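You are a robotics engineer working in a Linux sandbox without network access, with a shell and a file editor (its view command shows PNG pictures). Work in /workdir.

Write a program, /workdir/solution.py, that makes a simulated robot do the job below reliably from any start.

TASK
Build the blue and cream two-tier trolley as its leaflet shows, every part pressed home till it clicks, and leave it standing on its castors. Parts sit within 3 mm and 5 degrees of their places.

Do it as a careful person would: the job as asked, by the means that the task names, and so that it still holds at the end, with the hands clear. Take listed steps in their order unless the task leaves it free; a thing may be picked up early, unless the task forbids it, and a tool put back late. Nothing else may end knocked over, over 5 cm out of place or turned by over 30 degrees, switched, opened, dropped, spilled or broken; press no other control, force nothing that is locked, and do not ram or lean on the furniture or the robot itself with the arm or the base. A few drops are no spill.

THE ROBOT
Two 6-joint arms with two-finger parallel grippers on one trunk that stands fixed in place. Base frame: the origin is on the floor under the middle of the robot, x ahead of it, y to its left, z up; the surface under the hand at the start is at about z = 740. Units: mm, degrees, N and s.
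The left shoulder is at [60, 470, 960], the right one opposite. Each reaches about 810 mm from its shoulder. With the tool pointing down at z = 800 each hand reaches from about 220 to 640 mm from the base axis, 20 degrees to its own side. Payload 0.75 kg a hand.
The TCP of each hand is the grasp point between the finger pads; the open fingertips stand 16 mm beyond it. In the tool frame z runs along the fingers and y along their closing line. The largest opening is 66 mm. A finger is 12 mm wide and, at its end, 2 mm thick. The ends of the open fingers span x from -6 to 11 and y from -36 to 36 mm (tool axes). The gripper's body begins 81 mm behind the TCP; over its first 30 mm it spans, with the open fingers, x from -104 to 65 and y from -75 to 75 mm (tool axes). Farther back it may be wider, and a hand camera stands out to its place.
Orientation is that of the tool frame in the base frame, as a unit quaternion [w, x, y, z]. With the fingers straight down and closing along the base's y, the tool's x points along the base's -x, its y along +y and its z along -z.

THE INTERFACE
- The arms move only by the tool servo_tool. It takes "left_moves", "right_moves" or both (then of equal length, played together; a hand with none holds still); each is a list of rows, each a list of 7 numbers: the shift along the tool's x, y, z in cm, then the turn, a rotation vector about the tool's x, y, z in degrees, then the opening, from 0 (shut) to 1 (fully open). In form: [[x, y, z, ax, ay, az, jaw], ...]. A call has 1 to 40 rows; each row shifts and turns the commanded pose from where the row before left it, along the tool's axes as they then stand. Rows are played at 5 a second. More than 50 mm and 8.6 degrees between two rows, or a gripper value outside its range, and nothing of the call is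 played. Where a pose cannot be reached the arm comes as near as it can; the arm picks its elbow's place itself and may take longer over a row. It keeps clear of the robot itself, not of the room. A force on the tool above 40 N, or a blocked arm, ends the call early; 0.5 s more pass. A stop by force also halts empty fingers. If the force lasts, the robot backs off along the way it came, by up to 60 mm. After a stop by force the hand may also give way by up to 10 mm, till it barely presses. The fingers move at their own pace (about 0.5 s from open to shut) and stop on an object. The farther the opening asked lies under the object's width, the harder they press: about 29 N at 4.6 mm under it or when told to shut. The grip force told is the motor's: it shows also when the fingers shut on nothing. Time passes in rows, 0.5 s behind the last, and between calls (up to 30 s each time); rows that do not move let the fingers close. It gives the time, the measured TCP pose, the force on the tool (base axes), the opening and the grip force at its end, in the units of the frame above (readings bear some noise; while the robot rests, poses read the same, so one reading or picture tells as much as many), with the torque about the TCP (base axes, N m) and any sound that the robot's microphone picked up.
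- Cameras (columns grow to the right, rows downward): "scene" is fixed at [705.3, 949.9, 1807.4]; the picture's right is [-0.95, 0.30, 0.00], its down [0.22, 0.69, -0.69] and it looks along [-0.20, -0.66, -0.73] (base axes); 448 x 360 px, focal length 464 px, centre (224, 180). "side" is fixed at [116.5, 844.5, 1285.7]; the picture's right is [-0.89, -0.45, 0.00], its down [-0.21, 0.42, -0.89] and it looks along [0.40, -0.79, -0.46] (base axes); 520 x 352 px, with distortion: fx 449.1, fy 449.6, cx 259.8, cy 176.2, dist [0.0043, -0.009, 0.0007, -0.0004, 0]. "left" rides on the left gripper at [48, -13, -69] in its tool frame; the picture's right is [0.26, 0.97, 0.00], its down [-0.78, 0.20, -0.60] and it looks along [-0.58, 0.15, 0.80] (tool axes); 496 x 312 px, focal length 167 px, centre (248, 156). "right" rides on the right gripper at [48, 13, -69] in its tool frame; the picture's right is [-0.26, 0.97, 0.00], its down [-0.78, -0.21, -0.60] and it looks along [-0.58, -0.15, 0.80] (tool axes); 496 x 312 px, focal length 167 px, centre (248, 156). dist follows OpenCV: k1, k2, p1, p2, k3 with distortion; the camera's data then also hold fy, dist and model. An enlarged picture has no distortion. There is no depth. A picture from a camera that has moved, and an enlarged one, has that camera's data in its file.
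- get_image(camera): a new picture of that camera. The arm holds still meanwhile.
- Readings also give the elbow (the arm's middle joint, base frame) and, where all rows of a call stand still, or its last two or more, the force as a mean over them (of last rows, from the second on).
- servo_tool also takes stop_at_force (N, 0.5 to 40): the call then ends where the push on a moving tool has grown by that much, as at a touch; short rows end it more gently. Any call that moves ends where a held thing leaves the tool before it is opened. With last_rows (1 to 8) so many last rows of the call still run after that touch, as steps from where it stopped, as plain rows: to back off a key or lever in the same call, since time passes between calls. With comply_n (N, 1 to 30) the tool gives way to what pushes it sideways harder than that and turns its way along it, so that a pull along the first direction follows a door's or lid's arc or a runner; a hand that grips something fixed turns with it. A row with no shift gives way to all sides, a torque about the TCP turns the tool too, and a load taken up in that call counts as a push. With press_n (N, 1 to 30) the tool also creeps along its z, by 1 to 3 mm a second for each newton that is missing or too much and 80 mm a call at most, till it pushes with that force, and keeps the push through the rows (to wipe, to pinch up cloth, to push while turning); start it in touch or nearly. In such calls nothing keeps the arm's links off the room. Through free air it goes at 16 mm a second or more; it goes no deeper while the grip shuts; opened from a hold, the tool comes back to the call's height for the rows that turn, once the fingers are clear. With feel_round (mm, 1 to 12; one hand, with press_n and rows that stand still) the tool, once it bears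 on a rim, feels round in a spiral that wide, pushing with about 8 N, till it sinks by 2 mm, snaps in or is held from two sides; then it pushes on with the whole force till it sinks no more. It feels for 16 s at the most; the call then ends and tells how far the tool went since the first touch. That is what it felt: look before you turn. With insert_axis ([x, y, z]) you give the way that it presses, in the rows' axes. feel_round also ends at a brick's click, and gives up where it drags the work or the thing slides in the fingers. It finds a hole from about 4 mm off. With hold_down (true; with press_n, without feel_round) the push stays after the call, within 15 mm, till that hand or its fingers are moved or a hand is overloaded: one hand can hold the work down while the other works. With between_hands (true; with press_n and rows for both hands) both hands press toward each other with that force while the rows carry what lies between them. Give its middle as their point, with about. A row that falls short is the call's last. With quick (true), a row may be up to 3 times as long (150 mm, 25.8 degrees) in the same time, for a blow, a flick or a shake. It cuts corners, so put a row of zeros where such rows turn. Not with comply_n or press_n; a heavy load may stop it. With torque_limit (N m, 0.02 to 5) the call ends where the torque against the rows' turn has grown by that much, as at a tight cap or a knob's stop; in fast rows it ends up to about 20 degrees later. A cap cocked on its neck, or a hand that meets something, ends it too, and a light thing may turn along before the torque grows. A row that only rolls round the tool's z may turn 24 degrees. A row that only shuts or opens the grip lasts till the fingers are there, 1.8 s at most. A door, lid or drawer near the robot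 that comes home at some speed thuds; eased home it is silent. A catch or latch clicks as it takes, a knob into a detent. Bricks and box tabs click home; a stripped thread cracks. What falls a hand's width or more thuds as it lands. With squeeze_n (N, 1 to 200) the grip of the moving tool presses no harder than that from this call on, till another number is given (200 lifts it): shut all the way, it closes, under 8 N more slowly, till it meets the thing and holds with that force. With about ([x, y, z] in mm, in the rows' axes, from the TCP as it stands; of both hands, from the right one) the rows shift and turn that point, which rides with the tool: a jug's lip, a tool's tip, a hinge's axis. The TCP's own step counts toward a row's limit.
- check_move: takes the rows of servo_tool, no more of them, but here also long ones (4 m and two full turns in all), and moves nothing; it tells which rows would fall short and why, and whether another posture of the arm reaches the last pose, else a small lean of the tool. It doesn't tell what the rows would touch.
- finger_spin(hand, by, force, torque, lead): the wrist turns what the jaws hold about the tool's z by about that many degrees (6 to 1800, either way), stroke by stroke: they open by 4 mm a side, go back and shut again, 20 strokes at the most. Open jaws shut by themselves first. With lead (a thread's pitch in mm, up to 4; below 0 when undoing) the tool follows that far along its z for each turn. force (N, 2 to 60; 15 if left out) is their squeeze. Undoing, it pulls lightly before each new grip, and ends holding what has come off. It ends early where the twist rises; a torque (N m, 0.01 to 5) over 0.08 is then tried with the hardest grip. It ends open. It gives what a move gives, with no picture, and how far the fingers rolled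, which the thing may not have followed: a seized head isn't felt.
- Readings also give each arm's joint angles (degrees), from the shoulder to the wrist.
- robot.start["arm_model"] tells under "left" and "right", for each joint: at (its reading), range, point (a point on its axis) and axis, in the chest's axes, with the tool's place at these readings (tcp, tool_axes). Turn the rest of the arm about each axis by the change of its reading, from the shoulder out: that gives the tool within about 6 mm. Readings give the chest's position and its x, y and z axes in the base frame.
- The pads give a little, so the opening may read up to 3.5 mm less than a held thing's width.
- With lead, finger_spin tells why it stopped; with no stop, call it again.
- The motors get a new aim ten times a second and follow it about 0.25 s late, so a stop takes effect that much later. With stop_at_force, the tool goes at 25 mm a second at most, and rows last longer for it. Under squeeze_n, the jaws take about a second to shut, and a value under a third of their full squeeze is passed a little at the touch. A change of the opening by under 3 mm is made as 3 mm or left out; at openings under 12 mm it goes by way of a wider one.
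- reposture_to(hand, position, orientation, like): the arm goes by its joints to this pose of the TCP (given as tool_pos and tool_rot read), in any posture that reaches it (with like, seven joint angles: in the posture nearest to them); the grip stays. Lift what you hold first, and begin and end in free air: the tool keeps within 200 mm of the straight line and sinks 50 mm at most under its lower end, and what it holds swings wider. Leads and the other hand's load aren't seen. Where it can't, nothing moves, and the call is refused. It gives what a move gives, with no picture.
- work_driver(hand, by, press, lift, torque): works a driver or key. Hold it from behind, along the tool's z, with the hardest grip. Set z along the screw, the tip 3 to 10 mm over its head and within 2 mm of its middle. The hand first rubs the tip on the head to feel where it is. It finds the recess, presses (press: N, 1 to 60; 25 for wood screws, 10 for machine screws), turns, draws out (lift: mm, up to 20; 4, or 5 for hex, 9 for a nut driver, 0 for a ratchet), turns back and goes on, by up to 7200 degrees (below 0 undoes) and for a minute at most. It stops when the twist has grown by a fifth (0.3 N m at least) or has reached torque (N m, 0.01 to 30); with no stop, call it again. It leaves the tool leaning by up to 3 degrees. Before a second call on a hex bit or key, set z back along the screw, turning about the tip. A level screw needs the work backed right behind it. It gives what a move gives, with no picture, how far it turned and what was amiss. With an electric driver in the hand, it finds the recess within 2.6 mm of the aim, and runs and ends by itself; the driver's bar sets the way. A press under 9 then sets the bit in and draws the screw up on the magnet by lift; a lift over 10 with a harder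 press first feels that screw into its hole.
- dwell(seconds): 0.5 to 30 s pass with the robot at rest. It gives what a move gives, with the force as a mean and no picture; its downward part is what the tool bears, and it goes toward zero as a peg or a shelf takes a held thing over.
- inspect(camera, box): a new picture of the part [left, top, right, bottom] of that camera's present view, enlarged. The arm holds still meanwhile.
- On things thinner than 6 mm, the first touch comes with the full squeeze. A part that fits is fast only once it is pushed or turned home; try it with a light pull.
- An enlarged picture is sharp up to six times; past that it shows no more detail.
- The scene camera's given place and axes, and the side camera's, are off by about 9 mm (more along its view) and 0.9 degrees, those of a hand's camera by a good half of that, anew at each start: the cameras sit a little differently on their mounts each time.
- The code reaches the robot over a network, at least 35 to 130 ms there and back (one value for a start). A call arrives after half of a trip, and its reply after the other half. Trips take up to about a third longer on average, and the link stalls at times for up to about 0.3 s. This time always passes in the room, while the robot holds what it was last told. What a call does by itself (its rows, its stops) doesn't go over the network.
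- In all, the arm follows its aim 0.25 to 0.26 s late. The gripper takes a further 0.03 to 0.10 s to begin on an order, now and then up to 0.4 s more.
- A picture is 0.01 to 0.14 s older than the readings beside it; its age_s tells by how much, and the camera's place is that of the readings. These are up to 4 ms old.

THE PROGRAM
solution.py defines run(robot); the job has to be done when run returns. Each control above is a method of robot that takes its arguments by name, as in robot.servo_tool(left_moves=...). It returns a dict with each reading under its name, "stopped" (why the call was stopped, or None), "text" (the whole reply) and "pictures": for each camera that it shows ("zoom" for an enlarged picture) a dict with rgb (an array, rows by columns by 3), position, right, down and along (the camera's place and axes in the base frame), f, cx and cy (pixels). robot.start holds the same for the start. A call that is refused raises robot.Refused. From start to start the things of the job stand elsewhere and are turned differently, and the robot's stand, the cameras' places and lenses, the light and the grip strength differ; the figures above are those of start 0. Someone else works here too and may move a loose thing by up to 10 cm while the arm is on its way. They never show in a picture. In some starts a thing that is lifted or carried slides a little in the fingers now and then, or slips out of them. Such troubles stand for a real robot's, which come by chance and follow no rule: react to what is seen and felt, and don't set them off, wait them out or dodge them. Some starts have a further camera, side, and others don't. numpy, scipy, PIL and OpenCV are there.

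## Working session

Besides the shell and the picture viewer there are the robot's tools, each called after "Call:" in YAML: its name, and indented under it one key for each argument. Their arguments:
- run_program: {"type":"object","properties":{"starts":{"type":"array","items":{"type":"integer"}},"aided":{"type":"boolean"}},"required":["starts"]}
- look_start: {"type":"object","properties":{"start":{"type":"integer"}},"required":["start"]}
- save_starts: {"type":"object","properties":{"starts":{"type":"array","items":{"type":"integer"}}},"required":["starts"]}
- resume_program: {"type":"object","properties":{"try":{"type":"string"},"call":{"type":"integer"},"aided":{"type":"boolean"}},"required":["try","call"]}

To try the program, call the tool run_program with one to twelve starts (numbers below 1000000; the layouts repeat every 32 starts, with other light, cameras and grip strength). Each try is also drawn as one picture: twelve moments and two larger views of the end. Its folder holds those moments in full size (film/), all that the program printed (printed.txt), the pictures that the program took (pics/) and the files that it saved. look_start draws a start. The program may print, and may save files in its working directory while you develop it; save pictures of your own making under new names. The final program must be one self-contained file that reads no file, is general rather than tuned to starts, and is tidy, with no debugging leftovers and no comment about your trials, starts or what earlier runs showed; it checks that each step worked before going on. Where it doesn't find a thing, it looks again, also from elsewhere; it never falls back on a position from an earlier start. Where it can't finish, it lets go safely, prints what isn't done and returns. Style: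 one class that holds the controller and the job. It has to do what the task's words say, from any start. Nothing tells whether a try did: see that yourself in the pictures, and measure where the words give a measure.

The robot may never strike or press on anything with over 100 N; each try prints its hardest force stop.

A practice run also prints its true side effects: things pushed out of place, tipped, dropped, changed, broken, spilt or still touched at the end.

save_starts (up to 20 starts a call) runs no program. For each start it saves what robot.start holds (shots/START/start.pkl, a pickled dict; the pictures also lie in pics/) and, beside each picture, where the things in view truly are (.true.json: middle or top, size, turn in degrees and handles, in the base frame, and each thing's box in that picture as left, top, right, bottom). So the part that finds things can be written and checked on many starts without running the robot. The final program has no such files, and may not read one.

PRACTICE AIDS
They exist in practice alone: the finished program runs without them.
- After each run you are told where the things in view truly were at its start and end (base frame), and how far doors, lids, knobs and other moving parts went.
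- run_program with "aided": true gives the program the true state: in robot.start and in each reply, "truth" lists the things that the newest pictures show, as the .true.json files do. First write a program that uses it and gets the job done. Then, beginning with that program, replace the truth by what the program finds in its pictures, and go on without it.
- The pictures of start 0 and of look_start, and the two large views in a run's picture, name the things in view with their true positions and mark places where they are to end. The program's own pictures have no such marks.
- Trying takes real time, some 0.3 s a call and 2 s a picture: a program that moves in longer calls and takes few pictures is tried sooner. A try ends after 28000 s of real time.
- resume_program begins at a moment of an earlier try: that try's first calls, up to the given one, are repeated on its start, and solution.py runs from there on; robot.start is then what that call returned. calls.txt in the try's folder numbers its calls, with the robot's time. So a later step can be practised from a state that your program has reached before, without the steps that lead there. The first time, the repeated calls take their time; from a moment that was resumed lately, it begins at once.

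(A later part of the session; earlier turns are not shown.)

Call:
run_program:
  starts: [243,244,214,215,216,217,218,219]

```text
start 243: the program ran to its end; ended at 2093 s after 1468 calls; force stops 0; side effects: none; picture: runs/078_start243/film.png
truly, at the start (base frame, mm): blue trolley tray middle [550.0, -140.0, 757.0], turned -90.0 degrees; blue castor middle [395.0, -42.0, 749.0], turned -108.0 degrees; blue castor middle [520.0, 63.0, 749.0], turned -127.0 degrees; blue castor middle [331.0, -16.0, 749.0], turned -46.0 degrees; blue castor middle [349.0, 330.0, 749.0], turned -142.0 degrees; cream tube middle [549.0, 276.0, 762.0], turned -70.0 degrees; cream tube middle [564.0, 233.0, 762.0], turned -70.0 degrees; cream tube middle [580.0, 191.0, 762.0], turned -70.0 degrees; cream tube middle [595.0, 149.0, 762.0], turned -70.0 degrees; cream trolley tray middle [595.0, -519.0, 757.0], turned -164.0 degrees; blue end cap middle [424.0, -214.0, 749.0], turned -1.0 degrees; blue end cap middle [432.0, -123.0, 749.0], turned -47.0 degrees; blue end cap middle [377.0, -341.0, 749.0], turned -82.0 degrees; blue end cap middle [664.0, -98.0, 749.0], turned 8.0 degrees; third blue castor wheel middle [311.0, 4.0, 756.0], turned to -1.9 degrees (shut 0.0, open 360.0); third blue castor swivel middle [315.0, -1.0, 755.0], turned to 0.3 degrees (shut 0.0, open 360.0)
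truly, at the end (base frame, mm): blue trolley tray middle [488.0, -129.0, 792.0], turned -91.0 degrees; blue castor middle [407.0, -268.0, 781.0], turned 174.0 degrees; blue castor middle [566.0, -270.0, 781.0], turned -162.0 degrees; cream tube middle [411.0, 12.0, 883.0], turned 104.0 degrees; cream tube middle [570.0, 10.0, 883.0], turned 28.0 degrees; cream tube middle [407.0, -268.0, 883.0], turned 152.0 degrees; cream tube middle [566.0, -270.0, 883.0], turned 169.0 degrees; cream trolley tray middle [488.0, -129.0, 974.0], turned -91.0 degrees; blue end cap middle [407.0, -268.0, 993.0], turned -77.0 degrees; blue end cap middle [411.0, 12.0, 993.0], turned -163.0 degrees; blue end cap middle [566.0, -270.0, 993.0], turned -123.0 degrees; blue end cap middle [570.0, 10.0, 993.0], turned 152.0 degrees; second blue castor swivel middle [413.0, -267.0, 760.0], turned to -12.4 degrees (shut 0.0, open 360.0); second blue castor wheel middle [415.0, -267.0, 753.0], turned to -377.3 degrees (shut 0.0, open 360.0); cap strip middle [370.0, -181.0, 747.0], turned -90.0 degrees; castor block middle [395.0, 170.0, 751.0], turned -90.0 degrees
truly, parts that move: third blue castor wheel turns from 0 (shut) to 360 (open) degrees: -1.9 at the start, -107.8 to -1.9 on the way, -106.9 at the end; third blue castor swivel turns from 0 (shut) to 360 (open) degrees: 0.3 at the start, -16 to 14.3 on the way, 13.6 at the end; fourth blue castor wheel turns from 0 (shut) to 360 (open) degrees: -2.8 at the start, -123.2 to -2.5 on the way, -107.3 at the end; first blue castor wheel turns from 0 (shut) to 360 (open) degrees: -3.5 at the start, -427.6 to -3.5 on the way, -427.6 at the end; first blue castor swivel turns from 0 (shut) to 360 (open) degrees: 0 at the start, -28.1 to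 128.4 on the way, 128.4 at the end; second blue castor swivel turns from 0 (shut) to 360 (open) degrees: 0.3 at the start, -29.3 to 18.2 on the way, -12.4 at the end; second blue castor wheel turns from 0 (shut) to 360 (open) degrees: -1.9 at the start, -377.3 to -1.9 on the way, -377.3 at the end; fourth blue castor swivel turns from 0 (shut) to 360 (open) degrees: 0.3 at the start, 0.3 to 25.3 on the way, 11.4 at the end
Trouble: a part could not be handed over.
The trolley is built.

start 244: the program ran to its end; ended at 1847 s after 1326 calls; force stops 0; side effects: none; picture: runs/078_start244/film.png
truly, at the start (base frame, mm): blue trolley tray middle [550.0, 60.0, 757.0], turned -90.0 degrees; blue castor middle [338.0, 424.0, 749.0], turned -101.0 degrees; blue castor middle [434.0, 74.0, 749.0], turned 60.0 degrees; blue castor middle [408.0, 34.0, 750.0], turned 10.0 degrees; blue castor middle [332.0, 356.0, 749.0], turned 20.0 degrees; cream tube middle [559.0, 447.0, 762.0], turned -103.0 degrees; cream tube middle [549.0, 403.0, 762.0], turned -103.0 degrees; cream tube middle [540.0, 359.0, 762.0], turned -103.0 degrees; cream tube middle [530.0, 315.0, 762.0], turned -103.0 degrees; cream trolley tray middle [562.0, -388.0, 757.0], turned -179.0 degrees; blue end cap middle [376.0, -249.0, 749.0], turned 39.0 degrees; blue end cap middle [379.0, 186.0, 749.0], turned 57.0 degrees; blue end cap middle [357.0, -118.0, 749.0], turned -169.0 degrees; blue end cap middle [332.0, 173.0, 749.0], turned 136.0 degrees; third blue castor wheel middle [387.0, 31.0, 770.0], turned to -2.1 degrees (shut 0.0, open 360.0); third blue castor swivel middle [392.0, 32.0, 766.0], turned to -1.2 degrees (shut 0.0, open 360.0)
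truly, at the end (base frame, mm): blue trolley tray middle [496.0, 7.0, 792.0], turned -91.0 degrees; blue castor middle [413.0, -131.0, 781.0], turned 120.0 degrees; blue castor middle [579.0, 145.0, 781.0], turned 178.0 degrees; blue castor middle [572.0, -135.0, 781.0], turned 179.0 degrees; cream tube middle [420.0, 149.0, 883.0], turned -19.0 degrees; cream tube middle [579.0, 145.0, 883.0], turned -161.0 degrees; cream tube middle [413.0, -131.0, 883.0], turned -63.0 degrees; cream tube middle [572.0, -135.0, 883.0], turned -17.0 degrees; cream trolley tray middle [496.0, 7.0, 974.0], turned -92.0 degrees; blue end cap middle [572.0, -135.0, 993.0], turned -103.0 degrees; blue end cap middle [579.0, 145.0, 993.0], turned 72.0 degrees; blue end cap middle [413.0, -131.0, 993.0], turned 148.0 degrees; blue end cap middle [420.0, 149.0, 993.0], turned -121.0 degrees; castor block middle [395.0, 370.0, 751.0], turned -90.0 degrees; tube rest middle [544.0, 382.0, 751.0], turned -103.0 degrees; second blue castor swivel middle [427.0, 147.0, 760.0], turned to 97.8 degrees (shut 0.0, open 360.0)
truly, parts that move: third blue castor wheel turns from 0 (shut) to 360 (open) degrees: -2.1 at the start, -57.8 to 44.2 on the way, -4.9 at the end; third blue castor swivel turns from 0 (shut) to 360 (open) degrees: -1.2 at the start, -5.9 to 9.5 on the way, 8.9 at the end; second blue castor swivel turns from 0 (shut) to 360 (open) degrees: -0.3 at the start, -16.2 to 112.5 on the way, 97.8 at the end; second blue castor wheel turns from 0 (shut) to 360 (open) degrees: -3.6 at the start, -133.1 to 30.3 on the way, -133.1 at the end; fourth blue castor swivel turns from 0 (shut) to 360 (open) degrees: 0.3 at the start, -20.9 to 6.4 on the way, -14.3 at the end; fourth blue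 castor wheel turns from 0 (shut) to 360 (open) degrees: -4.3 at the start, -108 to -3.4 on the way, -108 at the end; first blue castor wheel turns from 0 (shut) to 360 (open) degrees: -3.5 at the start, -223.8 to -3.5 on the way, -223.3 at the end; first blue castor swivel turns from 0 (shut) to 360 (open) degrees: 0 at the start, -66.2 to 14 on the way, -63.9 at the end
The trolley is built.

start 214: the program ran to its end; ended at 1959 s after 1403 calls; force stops 0; side effects: none; picture: runs/078_start214/film.png
truly, at the start (base frame, mm): blue trolley tray middle [500.0, -40.0, 757.0], turned -90.0 degrees; blue castor middle [463.0, 433.0, 749.0], turned 39.0 degrees; blue castor middle [317.0, 79.0, 749.0], turned -69.0 degrees; blue castor middle [294.0, 410.0, 749.0], turned 19.0 degrees; blue castor middle [385.0, -60.0, 752.0], turned -17.0 degrees; cream tube middle [574.0, 338.0, 762.0], turned -83.0 degrees; cream tube middle [579.0, 293.0, 762.0], turned -83.0 degrees; cream tube middle [584.0, 248.0, 762.0], turned -83.0 degrees; cream tube middle [589.0, 203.0, 762.0], turned -83.0 degrees; cream trolley tray middle [521.0, -429.0, 757.0], turned -8.0 degrees; blue end cap middle [391.0, -257.0, 749.0], turned 173.0 degrees; blue end cap middle [419.0, 145.0, 749.0], turned -43.0 degrees; blue end cap middle [447.0, -256.0, 749.0], turned 71.0 degrees; blue end cap middle [344.0, -263.0, 749.0], turned -164.0 degrees; fourth blue castor wheel middle [369.0, -84.0, 752.0], turned to 22.8 degrees (shut 0.0, open 360.0); fourth blue castor swivel middle [372.0, -79.0, 752.0], turned to 1.1 degrees (shut 0.0, open 360.0)
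truly, at the end (base frame, mm): blue trolley tray middle [452.0, -43.0, 792.0], turned -91.0 degrees; blue castor middle [530.0, -184.0, 781.0], turned -178.0 degrees; blue castor middle [373.0, 98.0, 781.0], turned -78.0 degrees; blue castor middle [371.0, -182.0, 781.0], turned 152.0 degrees; blue castor middle [532.0, 96.0, 781.0], turned -109.0 degrees; cream tube middle [373.0, 98.0, 883.0], turned 46.0 degrees; cream tube middle [532.0, 96.0, 883.0], turned 70.0 degrees; cream tube middle [371.0, -182.0, 883.0], turned 72.0 degrees; cream tube middle [530.0, -184.0, 883.0], turned -156.0 degrees; cream trolley tray middle [452.0, -43.0, 974.0], turned 89.0 degrees; blue end cap middle [371.0, -182.0, 993.0], turned -8.0 degrees; blue end cap middle [532.0, 96.0, 993.0], turned 104.0 degrees; blue end cap middle [373.0, 98.0, 993.0], turned 104.0 degrees; blue end cap middle [530.0, -184.0, 993.0], turned -91.0 degrees; castor block middle [345.0, 270.0, 751.0], turned -90.0 degrees; third blue castor swivel middle [377.0, -180.0, 760.0], turned to -48.1 degrees (shut 0.0, open 360.0)
truly, parts that move: fourth blue castor wheel turns from 0 (shut) to 360 (open) degrees: 22.8 at the start, -43.1 to 25.3 on the way, 1.9 at the end; fourth blue castor swivel turns from 0 (shut) to 360 (open) degrees: 1.1 at the start, 0.7 to 73.1 on the way, 73.1 at the end; second blue castor wheel turns from 0 (shut) to 360 (open) degrees: -1.9 at the start, -225.4 to -1.6 on the way, -222.4 at the end; second blue castor swivel turns from 0 (shut) to 360 (open) degrees: 0.3 at the start, -6.5 to 124.6 on the way, 124.4 at the end; third blue castor wheel turns from 0 (shut) to 360 (open) degrees: -1.9 at the start, -264.2 to -1.9 on the way, -264.2 at the end; third blue castor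 swivel turns from 0 (shut) to 360 (open) degrees: 0.3 at the start, -61.8 to 0.3 on the way, -48.1 at the end; first blue castor swivel turns from 0 (shut) to 360 (open) degrees: 0 at the start, -17.6 to 8.6 on the way, -8.2 at the end; first blue castor wheel turns from 0 (shut) to 360 (open) degrees: -3.5 at the start, -88.7 to -3 on the way, -39.2 at the end
The trolley is built.

start 215: the program ran to its end; ended at 1708 s after 1199 calls; force stops 0; side effects: none; picture: runs/078_start215/film.png
truly, at the start (base frame, mm): blue trolley tray middle [501.0, 60.0, 757.0], turned -90.0 degrees; blue castor middle [448.0, 486.0, 749.0], turned 126.0 degrees; blue castor middle [286.0, 145.0, 749.0], turned 87.0 degrees; blue castor middle [363.0, 29.0, 749.0], turned 164.0 degrees; blue castor middle [650.0, 495.0, 749.0], turned 75.0 degrees; cream tube middle [535.0, 407.0, 762.0], turned -102.0 degrees; cream tube middle [525.0, 363.0, 762.0], turned -102.0 degrees; cream tube middle [516.0, 319.0, 762.0], turned -102.0 degrees; cream tube middle [506.0, 275.0, 762.0], turned -102.0 degrees; cream trolley tray middle [454.0, -335.0, 757.0], turned 88.0 degrees; blue end cap middle [365.0, 202.0, 749.0], turned 148.0 degrees; blue end cap middle [390.0, -136.0, 749.0], turned 42.0 degrees; blue end cap middle [533.0, -153.0, 749.0], turned 130.0 degrees; blue end cap middle [369.0, -44.0, 749.0], turned 80.0 degrees; second blue castor wheel middle [285.0, 116.0, 756.0], turned to -1.9 degrees (shut 0.0, open 360.0); second blue castor swivel middle [286.0, 123.0, 755.0], turned to 0.3 degrees (shut 0.0, open 360.0)
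truly, at the end (base frame, mm): blue trolley tray middle [438.0, 28.0, 792.0], turned -91.0 degrees; blue castor middle [521.0, 166.0, 781.0], turned 179.0 degrees; cream tube middle [362.0, 170.0, 883.0], turned 170.0 degrees; cream tube middle [521.0, 166.0, 883.0], turned -151.0 degrees; cream tube middle [355.0, -110.0, 883.0], turned -19.0 degrees; cream tube middle [514.0, -114.0, 883.0], turned -35.0 degrees; cream trolley tray middle [438.0, 28.0, 974.0], turned -91.0 degrees; blue end cap middle [362.0, 170.0, 993.0], turned 35.0 degrees; blue end cap middle [514.0, -114.0, 993.0], turned -68.0 degrees; blue end cap middle [355.0, -110.0, 993.0], turned 161.0 degrees; blue end cap middle [521.0, 166.0, 993.0], turned 61.0 degrees; castor block middle [345.0, 370.0, 751.0], turned -90.0 degrees; second blue castor swivel middle [358.0, 175.0, 760.0], turned to 38.8 degrees (shut 0.0, open 360.0); tube rest middle [520.0, 341.0, 751.0], turned -103.0 degrees; second blue castor wheel middle [357.0, 177.0, 753.0], turned to 558.3 degrees (shut 0.0, open 360.0)
truly, parts that move: second blue castor wheel turns from 0 (shut) to 360 (open) degrees: -1.9 at the start, -80.1 to 558.4 on the way, 558.3 at the end; second blue castor swivel turns from 0 (shut) to 360 (open) degrees: 0.3 at the start, -6.3 to 44.3 on the way, 38.8 at the end; third blue castor wheel turns from 0 (shut) to 360 (open) degrees: -4.8 at the start, -138.3 to -4.8 on the way, -137.5 at the end; third blue castor swivel turns from 0 (shut) to 360 (open) degrees: -1 at the start, -14 to 12 on the way, 12 at the end; first blue castor wheel turns from 0 (shut) to 360 (open) degrees: -3.5 at the start, -103.7 to -2.7 on the way, -103.7 at the end; first blue castor swivel turns from 0 (shut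) to 360 (open) degrees: 0 at the start, -29.3 to 0 on the way, -29.3 at the end; fourth blue castor wheel turns from 0 (shut) to 360 (open) degrees: -2.8 at the start, -168.9 to 3.1 on the way, -168.9 at the end; fourth blue castor swivel turns from 0 (shut) to 360 (open) degrees: 0.3 at the start, -0.1 to 35.7 on the way, 24.5 at the end
The trolley is built.

start 216: the program ran to its end; ended at 1828 s after 1293 calls; force stops 0; side effects: none; picture: runs/078_start216/film.png
truly, at the start (base frame, mm): blue trolley tray middle [550.0, 10.0, 757.0], turned -90.0 degrees; blue castor middle [465.0, 477.0, 752.0], turned -174.0 degrees; blue castor middle [337.0, 133.0, 749.0], turned -23.0 degrees; blue castor middle [447.0, 192.0, 752.0], turned -38.0 degrees; blue castor middle [536.0, 461.0, 749.0], turned 76.0 degrees; cream tube middle [570.0, 388.0, 762.0], turned -90.0 degrees; cream tube middle [570.0, 343.0, 762.0], turned -90.0 degrees; cream tube middle [570.0, 298.0, 762.0], turned -90.0 degrees; cream tube middle [570.0, 253.0, 762.0], turned -90.0 degrees; cream trolley tray middle [490.0, -335.0, 757.0], turned 167.0 degrees; blue end cap middle [406.0, -172.0, 749.0], turned -121.0 degrees; blue end cap middle [659.0, -170.0, 749.0], turned -96.0 degrees; blue end cap middle [320.0, 89.0, 749.0], turned -104.0 degrees; blue end cap middle [495.0, -170.0, 749.0], turned -42.0 degrees; cap strip middle [370.0, -30.0, 747.0], turned -90.0 degrees; second blue castor swivel middle [317.0, 141.0, 755.0], turned to 0.0 degrees (shut 0.0, open 360.0)
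truly, at the end (base frame, mm): blue trolley tray middle [477.0, 8.0, 792.0], turned -89.0 degrees; blue castor middle [555.0, 148.0, 781.0], turned -149.0 degrees; blue castor middle [396.0, 147.0, 781.0], turned -92.0 degrees; cream tube middle [396.0, 147.0, 883.0], turned -19.0 degrees; cream tube middle [555.0, 148.0, 883.0], turned 17.0 degrees; cream tube middle [399.0, -133.0, 883.0], turned -165.0 degrees; cream tube middle [558.0, -132.0, 883.0], turned 172.0 degrees; cream trolley tray middle [477.0, 8.0, 974.0], turned 91.0 degrees; blue end cap middle [399.0, -133.0, 993.0], turned -42.0 degrees; blue end cap middle [555.0, 148.0, 993.0], turned 70.0 degrees; blue end cap middle [396.0, 147.0, 993.0], turned 78.0 degrees; blue end cap middle [558.0, -132.0, 993.0], turned -98.0 degrees; castor block middle [395.0, 320.0, 751.0], turned -90.0 degrees; third blue castor swivel middle [403.0, 145.0, 760.0], turned to 102.5 degrees (shut 0.0, open 360.0)
truly, parts that move: second blue castor swivel turns from 0 (shut) to 360 (open) degrees: 0 at the start, 0 to 34.6 on the way, 34.6 at the end; second blue castor wheel turns from 0 (shut) to 360 (open) degrees: -2.9 at the start, -154.6 to 17.9 on the way, -152.3 at the end; third blue castor swivel turns from 0 (shut) to 360 (open) degrees: 2.1 at the start, -69.9 to 102.5 on the way, 102.5 at the end; third blue castor wheel turns from 0 (shut) to 360 (open) degrees: 33.1 at the start, -233.4 to 37.1 on the way, -233.4 at the end; first blue castor swivel turns from 0 (shut) to 360 (open) degrees: -3.5 at the start, -90.5 to -3.5 on the way, -75.6 at the end; first blue castor wheel turns from 0 (shut) to 360 (open) degrees: -4.2 at the start, -106.8 to 4.3 on the way, -106.5 at the end; fourth blue castor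 wheel turns from 0 (shut) to 360 (open) degrees: -8.3 at the start, -295.8 to -8 on the way, -295.8 at the end; fourth blue castor swivel turns from 0 (shut) to 360 (open) degrees: 0.2 at the start, -25.6 to 2.8 on the way, -25.5 at the end
The trolley is built.

start 217: the program ran to its end; ended at 1635 s after 1200 calls; force stops 0; side effects: none; picture: runs/078_start217/film.png
truly, at the start (base frame, mm): blue trolley tray middle [500.0, 10.0, 757.0], turned -90.0 degrees; blue castor middle [543.0, 463.0, 749.0], turned -77.0 degrees; blue castor middle [471.0, 460.0, 749.0], turned 168.0 degrees; blue castor middle [416.0, 198.0, 749.0], turned 47.0 degrees; blue castor middle [279.0, 22.0, 752.0], turned 137.0 degrees; cream tube middle [533.0, 389.0, 762.0], turned -88.0 degrees; cream tube middle [534.0, 344.0, 762.0], turned -88.0 degrees; cream tube middle [535.0, 299.0, 762.0], turned -88.0 degrees; cream tube middle [537.0, 254.0, 762.0], turned -88.0 degrees; cream trolley tray middle [527.0, -344.0, 757.0], turned -167.0 degrees; blue end cap middle [377.0, -59.0, 749.0], turned 152.0 degrees; blue end cap middle [282.0, 326.0, 749.0], turned 174.0 degrees; blue end cap middle [277.0, 245.0, 749.0], turned 143.0 degrees; blue end cap middle [301.0, 171.0, 749.0], turned -24.0 degrees; third blue castor wheel middle [397.0, 177.0, 756.0], turned to -1.9 degrees (shut 0.0, open 360.0); third blue castor swivel middle [401.0, 181.0, 755.0], turned to 0.3 degrees (shut 0.0, open 360.0)
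truly, at the end (base frame, mm): blue trolley tray middle [446.0, -5.0, 792.0], turned -93.0 degrees; cream tube middle [374.0, 139.0, 883.0], turned 152.0 degrees; cream tube middle [533.0, 131.0, 883.0], turned -150.0 degrees; cream tube middle [360.0, -141.0, 883.0], turned 119.0 degrees; cream tube middle [518.0, -149.0, 883.0], turned 102.0 degrees; cream trolley tray middle [446.0, -5.0, 974.0], turned -93.0 degrees; blue end cap middle [359.0, -140.0, 993.0], turned -82.0 degrees; blue end cap middle [533.0, 131.0, 993.0], turned 110.0 degrees; blue end cap middle [374.0, 139.0, 993.0], turned 37.0 degrees; blue end cap middle [518.0, -149.0, 993.0], turned -106.0 degrees; castor block middle [345.0, 320.0, 751.0], turned -90.0 degrees; tube rest middle [534.0, 323.0, 751.0], turned -89.0 degrees; first blue castor swivel middle [366.0, -140.0, 760.0], turned to -125.5 degrees (shut 0.0, open 360.0); third blue castor swivel middle [380.0, 136.0, 760.0], turned to 175.3 degrees (shut 0.0, open 360.0); first blue castor wheel middle [368.0, -140.0, 753.0], turned to -195.5 degrees (shut 0.0, open 360.0)
truly, parts that move: third blue castor wheel turns from 0 (shut) to 360 (open) degrees: -1.9 at the start, -189.1 to -1.5 on the way, -189.1 at the end; third blue castor swivel turns from 0 (shut) to 360 (open) degrees: 0.3 at the start, -0.7 to 175.3 on the way, 175.3 at the end; fourth blue castor swivel turns from 0 (shut) to 360 (open) degrees: -0.5 at the start, -74.2 to -0.5 on the way, -50.7 at the end; fourth blue castor wheel turns from 0 (shut) to 360 (open) degrees: 1.8 at the start, -78.4 to 4.2 on the way, -76 at the end; second blue castor swivel turns from 0 (shut) to 360 (open) degrees: 0.3 at the start, -38.5 to 0.3 on the way, -31.3 at the end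; second blue castor wheel turns from 0 (shut) to 360 (open) degrees: -1.9 at the start, -84.3 to -0.5 on the way, -70.2 at the end; first blue castor wheel turns from 0 (shut) to 360 (open) degrees: -3.5 at the start, -195.5 to -2.8 on the way, -195.5 at the end; first blue castor swivel turns from 0 (shut) to 360 (open) degrees: 0 at the start, -147.1 to 11.6 on the way, -125.5 at the end
The trolley is built.

start 218: the program ran to its end; ended at 3427 s after 2935 calls; force stops 0; side effects: none; picture: runs/078_start218/film.png
truly, at the start (base frame, mm): blue trolley tray middle [550.0, 10.0, 757.0], turned -90.0 degrees; blue castor middle [320.0, 320.0, 752.0], turned -136.0 degrees; blue castor middle [439.0, 453.0, 749.0], turned 149.0 degrees; blue castor middle [365.0, 166.0, 749.0], turned 60.0 degrees; blue castor middle [465.0, 261.0, 749.0], turned 59.0 degrees; cream tube middle [657.0, 420.0, 762.0], turned -94.0 degrees; cream tube middle [654.0, 375.0, 762.0], turned -94.0 degrees; cream tube middle [651.0, 330.0, 762.0], turned -94.0 degrees; cream tube middle [648.0, 285.0, 762.0], turned -94.0 degrees; cream trolley tray middle [506.0, -368.0, 757.0], turned -121.0 degrees; blue end cap middle [614.0, 184.0, 749.0], turned 177.0 degrees; blue end cap middle [500.0, 201.0, 749.0], turned -167.0 degrees; blue end cap middle [426.0, -70.0, 749.0], turned -15.0 degrees; blue end cap middle [313.0, -82.0, 749.0], turned 8.0 degrees; cap strip middle [370.0, -30.0, 747.0], turned -90.0 degrees; third blue castor wheel middle [351.0, 142.0, 756.0], turned to -1.9 degrees (shut 0.0, open 360.0)
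truly, at the end (base frame, mm): blue trolley tray middle [537.0, 11.0, 757.0], turned -90.0 degrees; blue castor middle [615.0, 151.0, 768.0], turned 3.0 degrees; cream tube middle [657.0, 420.0, 762.0], turned -94.0 degrees; cream tube middle [654.0, 375.0, 762.0], turned -94.0 degrees; cream tube middle [651.0, 330.0, 762.0], turned -94.0 degrees; cream tube middle [648.0, 285.0, 762.0], turned -94.0 degrees; cream trolley tray middle [506.0, -368.0, 757.0], turned -121.0 degrees; blue end cap middle [496.0, 445.0, 749.0], turned 67.0 degrees; blue end cap middle [523.0, 242.0, 749.0], turned 150.0 degrees; blue end cap middle [404.0, -223.0, 749.0], turned -150.0 degrees; blue end cap middle [313.0, -82.0, 749.0], turned 8.0 degrees; castor block middle [395.0, 320.0, 751.0], turned -90.0 degrees; third blue castor wheel middle [448.0, 149.0, 796.0], turned to 5.5 degrees (shut 0.0, open 360.0); third blue castor swivel middle [450.0, 150.0, 790.0], turned to 33.8 degrees (shut 0.0, open 360.0); second blue castor wheel middle [450.0, -130.0, 796.0], turned to -2.2 degrees (shut 0.0, open 360.0); second blue castor swivel middle [452.0, -130.0, 790.0], turned to 2.0 degrees (shut 0.0, open 360.0)
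truly, parts that move: third blue castor wheel turns from 0 (shut) to 360 (open) degrees: -1.9 at the start, -80.7 to 26.5 on the way, 5.5 at the end; fourth blue castor wheel turns from 0 (shut) to 360 (open) degrees: -12.1 at the start, -94.1 to -10.9 on the way, -94.1 at the end; fourth blue castor swivel turns from 0 (shut) to 360 (open) degrees: -0 at the start, -0 to -0 on the way, -0 at the end; third blue castor swivel turns from 0 (shut) to 360 (open) degrees: 0.3 at the start, -38.3 to 34.8 on the way, 33.8 at the end; first blue castor swivel turns from 0 (shut) to 360 (open) degrees: 0.1 at the start, -78.5 to 0.6 on the way, -77.9 at the end; first blue castor wheel turns from 0 (shut) to 360 (open) degrees: 17.8 at the start, -48.9 to 30.3 on the way, 26 at the end; second blue castor wheel turns from 0 (shut) to 360 (open) degrees: -1.9 at the start, -2.2 to -1.9 on the way, -2.2 at the end; second blue castor swivel turns from 0 (shut) to 360 (open) degrees: 0.3 at the start, 0.3 to 5.4 on the way, 2 at the end
Trouble: a part isn't where it was in the fingers.
Trouble: the left hand lost its load or met something.
Trouble: no further castor is to be found.
Trouble: no further castor is to be found.
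Trouble: no further castor is to be found.
Trouble: no further castor is to be found.
Trouble: no further castor is to be found.
Trouble: no further castor is to be found.
Trouble: no further castor is to be found.
Not done: castor 4, turning over, tube 1, tube 2, tube 3, tube 4, the cream tray, pressing it home, cap 1, cap 2, cap 3, cap 4, the last check.

start 219: the program ran to its end; ended at 2016 s after 1469 calls; force stops 0; side effects: none; picture: runs/078_start219/film.png
truly, at the start (base frame, mm): blue trolley tray middle [600.0, -40.0, 757.0], turned -90.0 degrees; blue castor middle [720.0, 434.0, 749.0], turned 6.0 degrees; blue castor middle [361.0, 260.0, 752.0], turned -165.0 degrees; blue castor middle [456.0, 94.0, 749.0], turned 45.0 degrees; blue castor middle [562.0, 152.0, 749.0], turned -102.0 degrees; cream tube middle [648.0, 345.0, 762.0], turned -114.0 degrees; cream tube middle [630.0, 304.0, 762.0], turned -114.0 degrees; cream tube middle [611.0, 263.0, 762.0], turned -114.0 degrees; cream tube middle [592.0, 222.0, 762.0], turned -114.0 degrees; cream trolley tray middle [572.0, -433.0, 757.0], turned 18.0 degrees; blue end cap middle [385.0, 47.0, 749.0], turned 174.0 degrees; blue end cap middle [541.0, -223.0, 749.0], turned 151.0 degrees; blue end cap middle [479.0, -63.0, 749.0], turned 135.0 degrees; blue end cap middle [585.0, -243.0, 749.0], turned -64.0 degrees; third blue castor wheel middle [436.0, 74.0, 756.0], turned to -1.9 degrees (shut 0.0, open 360.0); third blue castor swivel middle [441.0, 79.0, 755.0], turned to 0.3 degrees (shut 0.0, open 360.0)
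truly, at the end (base frame, mm): blue trolley tray middle [532.0, -24.0, 792.0], turned -91.0 degrees; blue castor middle [449.0, -162.0, 781.0], turned 92.0 degrees; blue castor middle [615.0, 114.0, 781.0], turned -180.0 degrees; cream tube middle [456.0, 118.0, 883.0], turned -5.0 degrees; cream tube middle [615.0, 114.0, 883.0], turned 26.0 degrees; cream tube middle [449.0, -162.0, 883.0], turned -133.0 degrees; cream tube middle [608.0, -166.0, 883.0], turned -177.0 degrees; cream trolley tray middle [532.0, -24.0, 974.0], turned 89.0 degrees; blue end cap middle [615.0, 114.0, 993.0], turned 85.0 degrees; blue end cap middle [449.0, -162.0, 993.0], turned 156.0 degrees; blue end cap middle [456.0, 118.0, 993.0], turned -161.0 degrees; castor block middle [446.0, 270.0, 751.0], turned -90.0 degrees; first blue castor swivel middle [456.0, -161.0, 759.0], turned to -92.7 degrees (shut 0.0, open 360.0)
truly, parts that move: third blue castor wheel turns from 0 (shut) to 360 (open) degrees: -1.9 at the start, -82.7 to 25.8 on the way, -39.9 at the end; third blue castor swivel turns from 0 (shut) to 360 (open) degrees: 0.3 at the start, -13.3 to 19.5 on the way, -6.2 at the end; second blue castor wheel turns from 0 (shut) to 360 (open) degrees: 0.3 at the start, -67.6 to 68.4 on the way, -61.9 at the end; fourth blue castor swivel turns from 0 (shut) to 360 (open) degrees: 0.3 at the start, -6.5 to 160.4 on the way, 158.1 at the end; fourth blue castor wheel turns from 0 (shut) to 360 (open) degrees: -2.8 at the start, -288.7 to 0.2 on the way, -288.3 at the end; second blue castor swivel turns from 0 (shut) to 360 (open) degrees: -0.3 at the start, -30 to 66.6 on the way, -20.2 at the end; first blue castor wheel turns from 0 (shut) to 360 (open) degrees: -3.5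 at the start, -286.8 to 26.4 on the way, -286.8 at the end; first blue castor swivel turns from 0 (shut) to 360 (open) degrees: 0 at the start, -109 to 2 on the way, -92.7 at the end
Trouble: the left hand lost its load or met something.
The trolley is built.
```

```bash
cd /workdir; grep -nE "TROUBLE|MARK" runs/078_start218/notes.txt | cut -c1-140 | head -12; awk '/MARK castor 3/{f=1} f' runs/078_start218/notes.txt | head -70 | cut -c1-200
```

```text
21:[113 t126 v35] MARK finding the parts 0
36:[179 t230 v45] TROUBLE a part isn't where it was in the fingers
60:[301 t395 v68] MARK castor 1 1
80:[386 t519 v79] MARK castor 2 2
107:[514 t692 v104] MARK making room 2
116:[532 t716 v108] TROUBLE the left hand lost its load or met something
144:[678 t912 v135] MARK castor 3 3
168:[955 t1216 v221] TROUBLE no further castor is to be found Traceback (most recent call last):
211:[1286 t1585 v323] TROUBLE no further castor is to be found Traceback (most recent call last):
252:[1607 t1944 v422] TROUBLE no further castor is to be found Traceback (most recent call last):
296:[1938 t2312 v524] TROUBLE no further castor is to be found Traceback (most recent call last):
339:[2269 t2680 v626] TROUBLE no further castor is to be found Traceback (most recent call last):
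[678 t912 v135] MARK castor 3 3
[715 t948 v146] examine cap True 1.75 [495.61 442.9  748.99] [ 0.92 -0.39  0.  ] [ 0.39  0.92 -0.07]
[724 t958 v149] examine cap True 1.83 [521.46 244.06 749.22] [ 0.5   0.86 -0.05] [-0.86  0.5  -0.09]
[734 t969 v152] examine cap True 1.89 [307.24 -83.01 749.46] [-0.99 -0.13  0.04] [ 0.13 -0.98  0.15]
[744 t982 v155] examine cap True 1.9 [ 399.69 -221.73  749.58] [-0.5   0.87 -0.02] [-0.87 -0.5  -0.02]
[770 t1010 v163] thing None [ 400.67 -223.44  750.  ] 360 130.03
[770 t1010 v163] thing None [309.84 -83.32 750.  ] 296 123.72
[770 t1010 v163] thing None [520.58 241.86 750.  ] 292 154.84
[770 t1010 v163] thing None [493.46 443.58 750.  ] 268 111.81
[798 t1039 v172] examine cap True 1.82 [495.9  442.75 749.72] [ 0.92 -0.39  0.  ] [0.39 0.92 0.1 ]
[807 t1050 v175] examine cap True 1.77 [521.57 243.91 749.02] [ 0.5   0.87 -0.01] [-0.85  0.48 -0.23]
[817 t1063 v178] examine cap True 1.89 [307.4  -83.11 749.74] [-0.99 -0.15 -0.02] [ 0.15 -0.99 -0.09]
[827 t1075 v181] examine cap True 1.91 [ 399.48 -221.88  749.54] [-0.5   0.87 -0.01] [-0.87 -0.5   0.04]
[853 t1104 v189] thing None [ 400.57 -223.07  750.  ] 352 139.9
[853 t1104 v189] thing None [309.92 -83.23 750.  ] 300 119.38
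[853 t1104 v189] thing None [520.03 242.9  750.  ] 240 69.74
[853 t1104 v189] thing None [493.15 443.38 750.  ] 312 124.88
[881 t1133 v198] examine cap True 1.87 [495.37 443.02 749.28] [ 0.92 -0.4  -0.05] [0.4  0.92 0.04]
[890 t1143 v201] examine cap True 1.82 [521.61 244.3  749.07] [ 0.5   0.86 -0.01] [-0.86  0.5  -0.06]
[900 t1155 v204] examine cap True 1.9 [307.24 -83.08 749.72] [-0.99 -0.15 -0.02] [ 0.15 -0.99  0.08]
[910 t1167 v207] examine cap True 1.91 [ 399.59 -221.78  749.61] [-0.5   0.87 -0.02] [-0.86 -0.5   0.1 ]
[936 t1195 v215] thing None [309.62 -83.19 750.  ] 316 114.03
[936 t1195 v215] thing None [520.59 242.59 750.  ] 300 105.97
[936 t1195 v215] thing None [493.26 444.25 750.  ] 292 123.81
[955 t1216 v221] TROUBLE no further castor is to be found Traceback (most recent call last):
  File "/workdir/main.py", line 2589, in persist
    step(*arguments)
    ~~~~^^^^^^^^^^^^
  File "/workdir/main.py", line 2141, in fit_castor
    self.fetch_castor(OTHER[hand])
    ~~~~~~~~~~~~~~~~~^^^^^^^^^^^^^
  File "/workdir/main.py", line 2108, in fetch_castor
    name = self.find("castor", hand)
  File "/workdir/main.py", line 1678, in find
    raise LookupError(f"no further {kind} is to be found")
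LookupError: no further castor is to be found

[961 t1224 v222] tray blue 143 [533.77   9.88 773.98] [-0. -0. -1.] 90.43
[965 t1229 v223] tray cream 123 [ 502.9  -368.56  742.96] [ 0. -0.  1.] 59.01
[992 t1257 v231] thing None [ 400.62 -222.86  750.  ] 296 121.95
[992 t1257 v231] tube 0.83 [658. 418. 762.] -4
[992 t1257 v231] tube 0.81 [656. 374. 762.] -4
[992 t1257 v231] tube 0.8 [652. 330. 762.] -4
[992 t1257 v231] tube 0.73 [644. 284. 762.] -4
[1046 t1315 v248] examine cap True 1.84 [495.41 442.85 749.18] [ 0.92 -0.4  -0.03] [0.4  0.9  0.18]
[1055 t1325 v251] examine cap True 1.74 [521.67 244.06 749.39] [0.5  0.87 0.01] [-0.87  0.5  -0.01]
[1065 t1337 v254] examine cap True 1.91 [307.38 -83.11 749.81] [-0.99 -0.15 -0.04] [ 0.15 -0.99 -0.04]
[1075 t1350 v257] examine cap True 1.91 [ 399.65 -221.92  749.81] [-0.49  0.87 -0.01] [-0.87 -0.49 -0.  ]
[1101 t1378 v265] thing None [ 400.8  -223.88  750.  ] 320 128.18
[1101 t1378 v265] thing None [310.08 -82.73 750.  ] 284 121.91
[1101 t1378 v265] thing None [521.04 241.73 750.  ] 268 124.75
[1101 t1378 v265] thing None [493.42 443.66 750.  ] 260 85.5
[1129 t1408 v274] examine cap True 1.81 [495.29 442.89 749.89] [ 0.91 -0.4  -0.05] [ 0.39  0.91 -0.15]
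[1138 t1419 v277] examine cap True 1.75 [521.67 243.97 748.68] [ 0.5   0.87 -0.02] [-0.85  0.48 -0.24]
[1148 t1431 v280] examine cap True 1.91 [307.46 -83.18 749.86] [-0.99 -0.15 -0.03] [ 0.15 -0.99 -0.06]
[1158 t1444 v283] examine cap True 1.91 [ 399.57 -221.73  749.76] [-0.5   0.87 -0.01] [-0.87 -0.5  -0.03]
[1184 t1472 v291] thing None [ 400.71 -222.79  750.  ] 292 134.96
[1184 t1472 v291] thing None [310.31 -83.36 750.  ] 288 102.44
[1184 t1472 v291] thing None [520.49 242.31 750.  ] 312 138.23
[1184 t1472 v291] thing None [493.09 443.25 750.  ] 300 124.79
[1212 t1502 v300] examine cap True 1.82 [495.57 442.69 749.49] [ 0.92 -0.4   0.01] [ 0.39  0.91 -0.12]
[1221 t1512 v303] examine cap True 1.75 [521.45 244.25 749.04] [0.5  0.87 0.  ] [-0.86  0.49 -0.1 ]
[1231 t1524 v306] examine cap True 1.91 [307.22 -83.16 749.81] [-0.99 -0.15 -0.03] [ 0.15 -0.99 -0.01]
[1241 t1536 v309] examine cap True 1.9 [ 399.64 -221.86  749.69] [-0.49  0.87 -0.03] [-0.87 -0.48  0.07]
[1267 t1564 v317] thing None [309.98 -82.58 750.  ] 332 131.53
[1267 t1564 v317] thing None [520.8  241.83 750.  ] 280 135.66
[1267 t1564 v317] thing None [493.51 443.28 750.  ] 344 101.88
[1286 t1585 v323] TROUBLE no further castor is to be found Traceback (most recent call last):
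  File "/workdir/main.py", line 2589, in persist
    step(*arguments)
```

```bash
cd /workdir && grep -n -B24 -A8 "TROUBLE" runs/078_start243/notes.txt | cut -c1-200; grep -n -B8 -A3 "TROUBLE" runs/078_start219/notes.txt | cut -c1-200
```

```text
186-[828 t1218 v143] push 9 [0, 0] [-1.31 -3.37  0.98] [[-5.8, 0.5, 16.4]]
187-[831 t1223 v143] MARK tube 1 5
188-[836 t1228 v144] tray blue 84 [ 514.41 -127.25  777.6 ] [ 0. -0.  1.] 87.27
189-[847 t1241 v147] tube fit 0.8 0.41 [576.43 195.38 762.24] [-1.57  1.38  0.24] -0.03
190-[847 t1241 v147] grasps [576.43 195.38 762.24] left [('left', 'tube', 7)]
191-[851 t1245 v148] last look tube 0.85 0.99 7.88 [-33.2   54.26  64.67  30.97  46.35 -76.21]
192-[854 t1251 v148] took tube [10.7]
193-[854 t1251 v148] lift [7, 6, 7]
194-[855 t1254 v148] meet [480.   0. 910.] [-0.5  -0.5   0.71] 17.32 [-50.73  42.66  93.63  13.63 -69.22  34.73]
195-[855 t1254 v148] REFUSED reposture_to it found no way there; nothing moved [ 50.95  34.23   0.    93.91 -14.19 -63.94 -33.11]
196-[855 t1254 v148] REFUSED reposture_to it found no way there; nothing moved [ 45.41  37.57   0.    85.02 -19.45 -24.01   4.67]
197-[856 t1256 v148] REFUSED reposture_to it found no way there; nothing moved [ 45.41  37.57   0.    85.02 -19.45 -24.01   4.67]
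198-[864 t1270 v148] taker 13.55 [30.32 45.34 65.76 69.48 76.35 21.63] [ 0.13  0.24 -0.38]
199-[865 t1271 v148] handed 4.0 [ 0.32  0.09 -0.39] [-0.03 -0.03  0.23]
200-[870 t1278 v149] slide -20 [ -0. -19.  -0.]
201-[877 t1286 v151] watch tube 3 0.47 [25.62  0.5  38.12] [ -0.   -18.59  -0.  ]
202-[881 t1295 v151] taker 12.75 [30.82 36.22 76.28 62.06 58.66 23.35] [-0.47  0.31 -0.12]
203-[882 t1296 v151] handed 9.5 [-0.5   0.86 -0.05] [ 0.24 -0.09 -0.24]
204-[887 t1302 v152] slide -30 [-0.  5. -0.]
205-[894 t1310 v154] watch tube 3 0.36 [ 3.84  1.   -9.61] [-0.    4.82 -0.  ]
206-[903 t1326 v154] taker 15.81 [ 30.81  36.74  93.3  104.91  56.05   0.95] [-0.01 -0.12 -0.72]
207-[904 t1327 v154] handed 8.1 [ 0.48 -0.26 -1.4 ] [-0.25 -0.59  0.14]
208-[910 t1336 v155] slide -40 [0. 2. 0.]
209-[917 t1344 v157] watch tube 3 0.36 [ 27.74   0.   -15.55] [0.   1.52 0.  ]
210:[917 t1344 v157] TROUBLE a part could not be handed over
211-[922 t1350 v158] slide -10 [ 0.  0. -0.]
212-[929 t1358 v160] watch tube 3 0.25 [-27.62  -0.5   12.15] [-0.   -1.36 -0.  ]
213-[929 t1358 v160] lay [335.   60.  746.2] -80.0 19.28 [-56.61  47.91  76.19 -12.76  39.29  27.35]
214-[930 t1361 v160] REFUSED reposture_to it found no way there; nothing moved [ 56.83  42.16   0.    74.77  11.68  44.77 -25.64]
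215-[940 t1377 v161] tray blue 83 [ 513.59 -128.02  777.57] [-0. -0.  1.] 87.24
216-[944 t1383 v162] tray cream 109 [ 595.85 -515.3   742.74] [-0. -0.  1.] 16.14
217-[974 t1416 v170] tube 0.79 [564. 238. 762.] 20
218-[974 t1416 v170] tube 0.77 [550. 282. 762.] 20
43-[217 t272 v52] examine castor True 1.78 [371.81 274.78 752.27] [-0.24  0.97 -0.01] [ 0.01 -0.01 -1.  ]
44-[217 t272 v52] grasps [371.81 274.78 752.27] left [('left', 'stem', 3), ('left', 'disc', 106)]
45-[221 t278 v53] last look castor 0.61 0.58 33.97 [ -34.16   27.79  114.46    1.58   41.6  -139.42]
46-[223 t282 v53] took stem [11.9]
47-[223 t282 v53] lift [0, 0, 0]
48-[224 t284 v53] lay [535.  380.  746.2] -100.0 -23.77 [ -1.71  42.8   84.13 -17.2   60.52 107.81]
49-[225 t284 v53] STOPPED reposture_to stopped (left hand): the held thing left the tool; the commanded pose is now the measured one
50-[225 t284 v53] TEXT ['stopped (left hand): the held thing left the tool; the commanded pose is now the measured one']
51:[225 t286 v53] TROUBLE the left hand lost its load or met something
52-[233 t297 v54] tray blue 113 [603.5  -42.73 773.92] [-0. -0. -1.] 89.53
53-[237 t302 v55] tray cream 100 [ 573.59 -441.51  742.29] [ 0. -0.  1.] 17.02
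54-[266 t335 v63] thing None [409.23 243.47 750.  ] 1108 94.47
```

```bash
cd /workdir && sed -n 22,37p runs/078_start218/notes.txt | cut -c1-200; sed -n 107,143p runs/078_start218/notes.txt | cut -c1-200; cat tmp/wv.py; ./py tmp/wv.py 078_start218:107,109,110,111,112,113,114,115,116,117,118,119,120,121,122,123,124
```

```text
[123 t144 v38] examine castor True 1.85 [352.78 149.53 755.01] [-0.43 -0.73  0.53] [ 0.87 -0.49  0.02]
[123 t144 v38] grasps [352.78 149.53 755.01] right [('left', 'wheel', 3), ('left', 'stem', 16), ('right', 'wheel', 42)]
[128 t152 v39] last look castor 0.86 0.85 42.89 [65.61 64.41 45.43 -4.45 39.64 11.46]
[132 t159 v39] took wheel [22.6]
[132 t159 v39] lift [0, 0, 0]
[133 t162 v39] lay [ 405.  -200.   746.2] 160.0 -52.14 [39.51 34.85 99.75 -0.35 44.73 63.67]
[149 t183 v42] examine castor True 1.89 [ 399.53 -196.25  755.04] [-0.79  0.32  0.52] [-0.38 -0.92 -0.01]
[153 t189 v43] last look castor 0.88 0.99 11.67 [26.35 50.55 75.41 22.2  75.25 42.92]
[160 t199 v43] took stem [10.7]
[160 t199 v43] lift [0, 0, 0]
[161 t202 v43] meet [480.   0. 910.] [0.   0.71 0.71] 11.15 [ 38.1   41.8   63.97  43.24  51.74 111.52]
[167 t212 v43] held up 6.36
[167 t212 v43] taker 7.24 [-35.54  37.23  69.04 -42.77  53.49 -15.86] [-1.71 -7.32  7.19]
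[179 t230 v45] watch castor 2 0.19 [-8.18  0.9  11.18] [  0.  -14.4   0. ]
[179 t230 v45] TROUBLE a part isn't where it was in the fingers
[181 t233 v45] lay [ 395.  -250.   746.2] -120.0 -41.94 [ 39.92  51.96  72.37 -10.56  83.64 -12.26]
[514 t692 v104] MARK making room 2
[523 t700 v107] examine castor True 1.83 [452.2  243.96 754.53] [-0.44 -0.74  0.51] [ 0.85 -0.52 -0.02]
[523 t700 v107] grasps [452.2  243.96 754.53] right [('left', 'wheel', 20), ('left', 'stem', 12)]
[527 t705 v108] last look castor 0.87 0.97 170.62 [-26.88  38.48  93.53 -10.93  49.21 -78.42]
[529 t710 v108] took wheel [22.6]
[529 t710 v108] lift [47, 35, 34]
[530 t712 v108] lay [375.  130.  746.2] 80.0 23.85 [-46.71  38.24  92.87   2.31  48.56  51.51]
[532 t714 v108] STOPPED reposture_to stopped (left hand): the held thing left the tool; the commanded pose is now the measured one
[532 t714 v108] TEXT ['stopped (left hand): the held thing left the tool; the commanded pose is now the measured one']
[532 t716 v108] TROUBLE the left hand lost its load or met something
[533 t716 v108] TEXT ['heard: thud']
[540 t726 v109] tray blue 124 [539.48  11.04 774.34] [ 0.  0. -1.] 89.54
[544 t732 v110] tray cream 109 [ 502.99 -368.79  742.88] [ 0. -0.  1.] 58.99
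[573 t764 v118] tube 0.83 [654. 374. 762.] -4
[573 t764 v118] tube 0.82 [660. 418. 762.] -4
[573 t764 v118] tube 0.74 [648. 284. 762.] -4
[573 t764 v118] tube 0.69 [650. 330. 762.] -4
[602 t796 v127] examine castor True 1.87 [498.6  354.48 754.42] [-0.35 -0.78  0.52] [ 0.91 -0.42 -0.01]
[602 t796 v127] grasps [498.6  354.48 754.42] right [('left', 'wheel', 6), ('left', 'stem', 9)]
[606 t802 v128] last look castor 0.89 0.97 156.7 [-11.79  39.16  92.11 -10.19  51.28 -70.86]
[613 t812 v128] took wheel [22.6]
[613 t812 v128] lift [0, 0, 0]
[614 t814 v128] lay [375.  130.  746.2] 60.0 27.67 [-46.4   38.61  91.86   1.77  49.02  72.18]
[632 t839 v131] examine castor True 1.91 [375.16 130.53 754.81] [0.42 0.75 0.51] [-0.86  0.51 -0.04]
[637 t847 v132] last look castor 0.74 0.61 21.32 [62.85 59.01 57.25 -2.63 33.08  7.82]
[639 t851 v132] took stem [12.5]
[639 t851 v132] lift [0, 0, 0]
[640 t854 v132] meet [480.   0. 910.] [0.61 0.61 0.52] 30.58 [49.06 40.4  59.9  -3.24 48.67  9.44]
[646 t865 v132] taker 38.06 [-29.82  51.39  55.77 -65.56  66.51  22.98] [ 0.68 -0.39  0.04]
[647 t866 v132] handed 30.4 [ 0.54 -0.58 -0.06] [ 0.03 -0.24  0.19]
[650 t872 v132] insert castor 0 7 24.54 [-36.85  58.87  49.15  30.15  55.26 -66.24]
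[656 t880 v133] tray blue 115 [538.86  11.28 774.02] [ 0. -0. -1.] 89.49
[665 t892 v135] watch castor 2 0.52 [0.8 0.9 0. ] [ 0.   0.6 -0. ]
[672 t904 v135] hooked [ -6.38   0.84 -12.04] 30.7
[674 t906 v135] push 9 [0, 0] [-1.13  0.   -0.05] [[5.9, -4.2, 11.5]]
[675 t906 v135] TEXT ['heard: snap']
[675 t907 v135] push 16 [0, 0] [-2.13  0.06 -1.69] [[-1.3, 2.9, 15.9]]
import sys
from devb import *
def sheet(items,out,cols=4,k=1):
    ims=[cv2.resize(i,None,fx=k,fy=k,interpolation=cv2.INTER_AREA) if k!=1 else i for i in items]
    h=max(i.shape[0] for i in ims); w=max(i.shape[1] for i in ims)
    S=np.zeros((h*((len(ims)+cols-1)//cols),w*cols,3),np.uint8)
    for n,i in enumerate(ims): S[n//cols*h:n//cols*h+i.shape[0],n%cols*w:n%cols*w+i.shape[1]]=i
    cv2.imwrite(out,S[...,::-1])
def label(im,t): cv2.putText(im,t,(4,16),0,.55,(255,255,0),2); return im
if __name__=='__main__':
    ims=[]
    for spec in sys.argv[1:]:
        run,vs=spec.split(':'); s,L=load(run)
        for v in map(int,vs.split(',')):
            V=L[v]; im=overlay(V,V.tube,V.kind,False) if hasattr(V,'tube') else overlay(V,[], 'cap',False)
            ims.append(label(im,'%s v%d %s'%(run[-7:],v,V.tag)))
    sheet(ims,'tmp/o.png',k=.6)
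```

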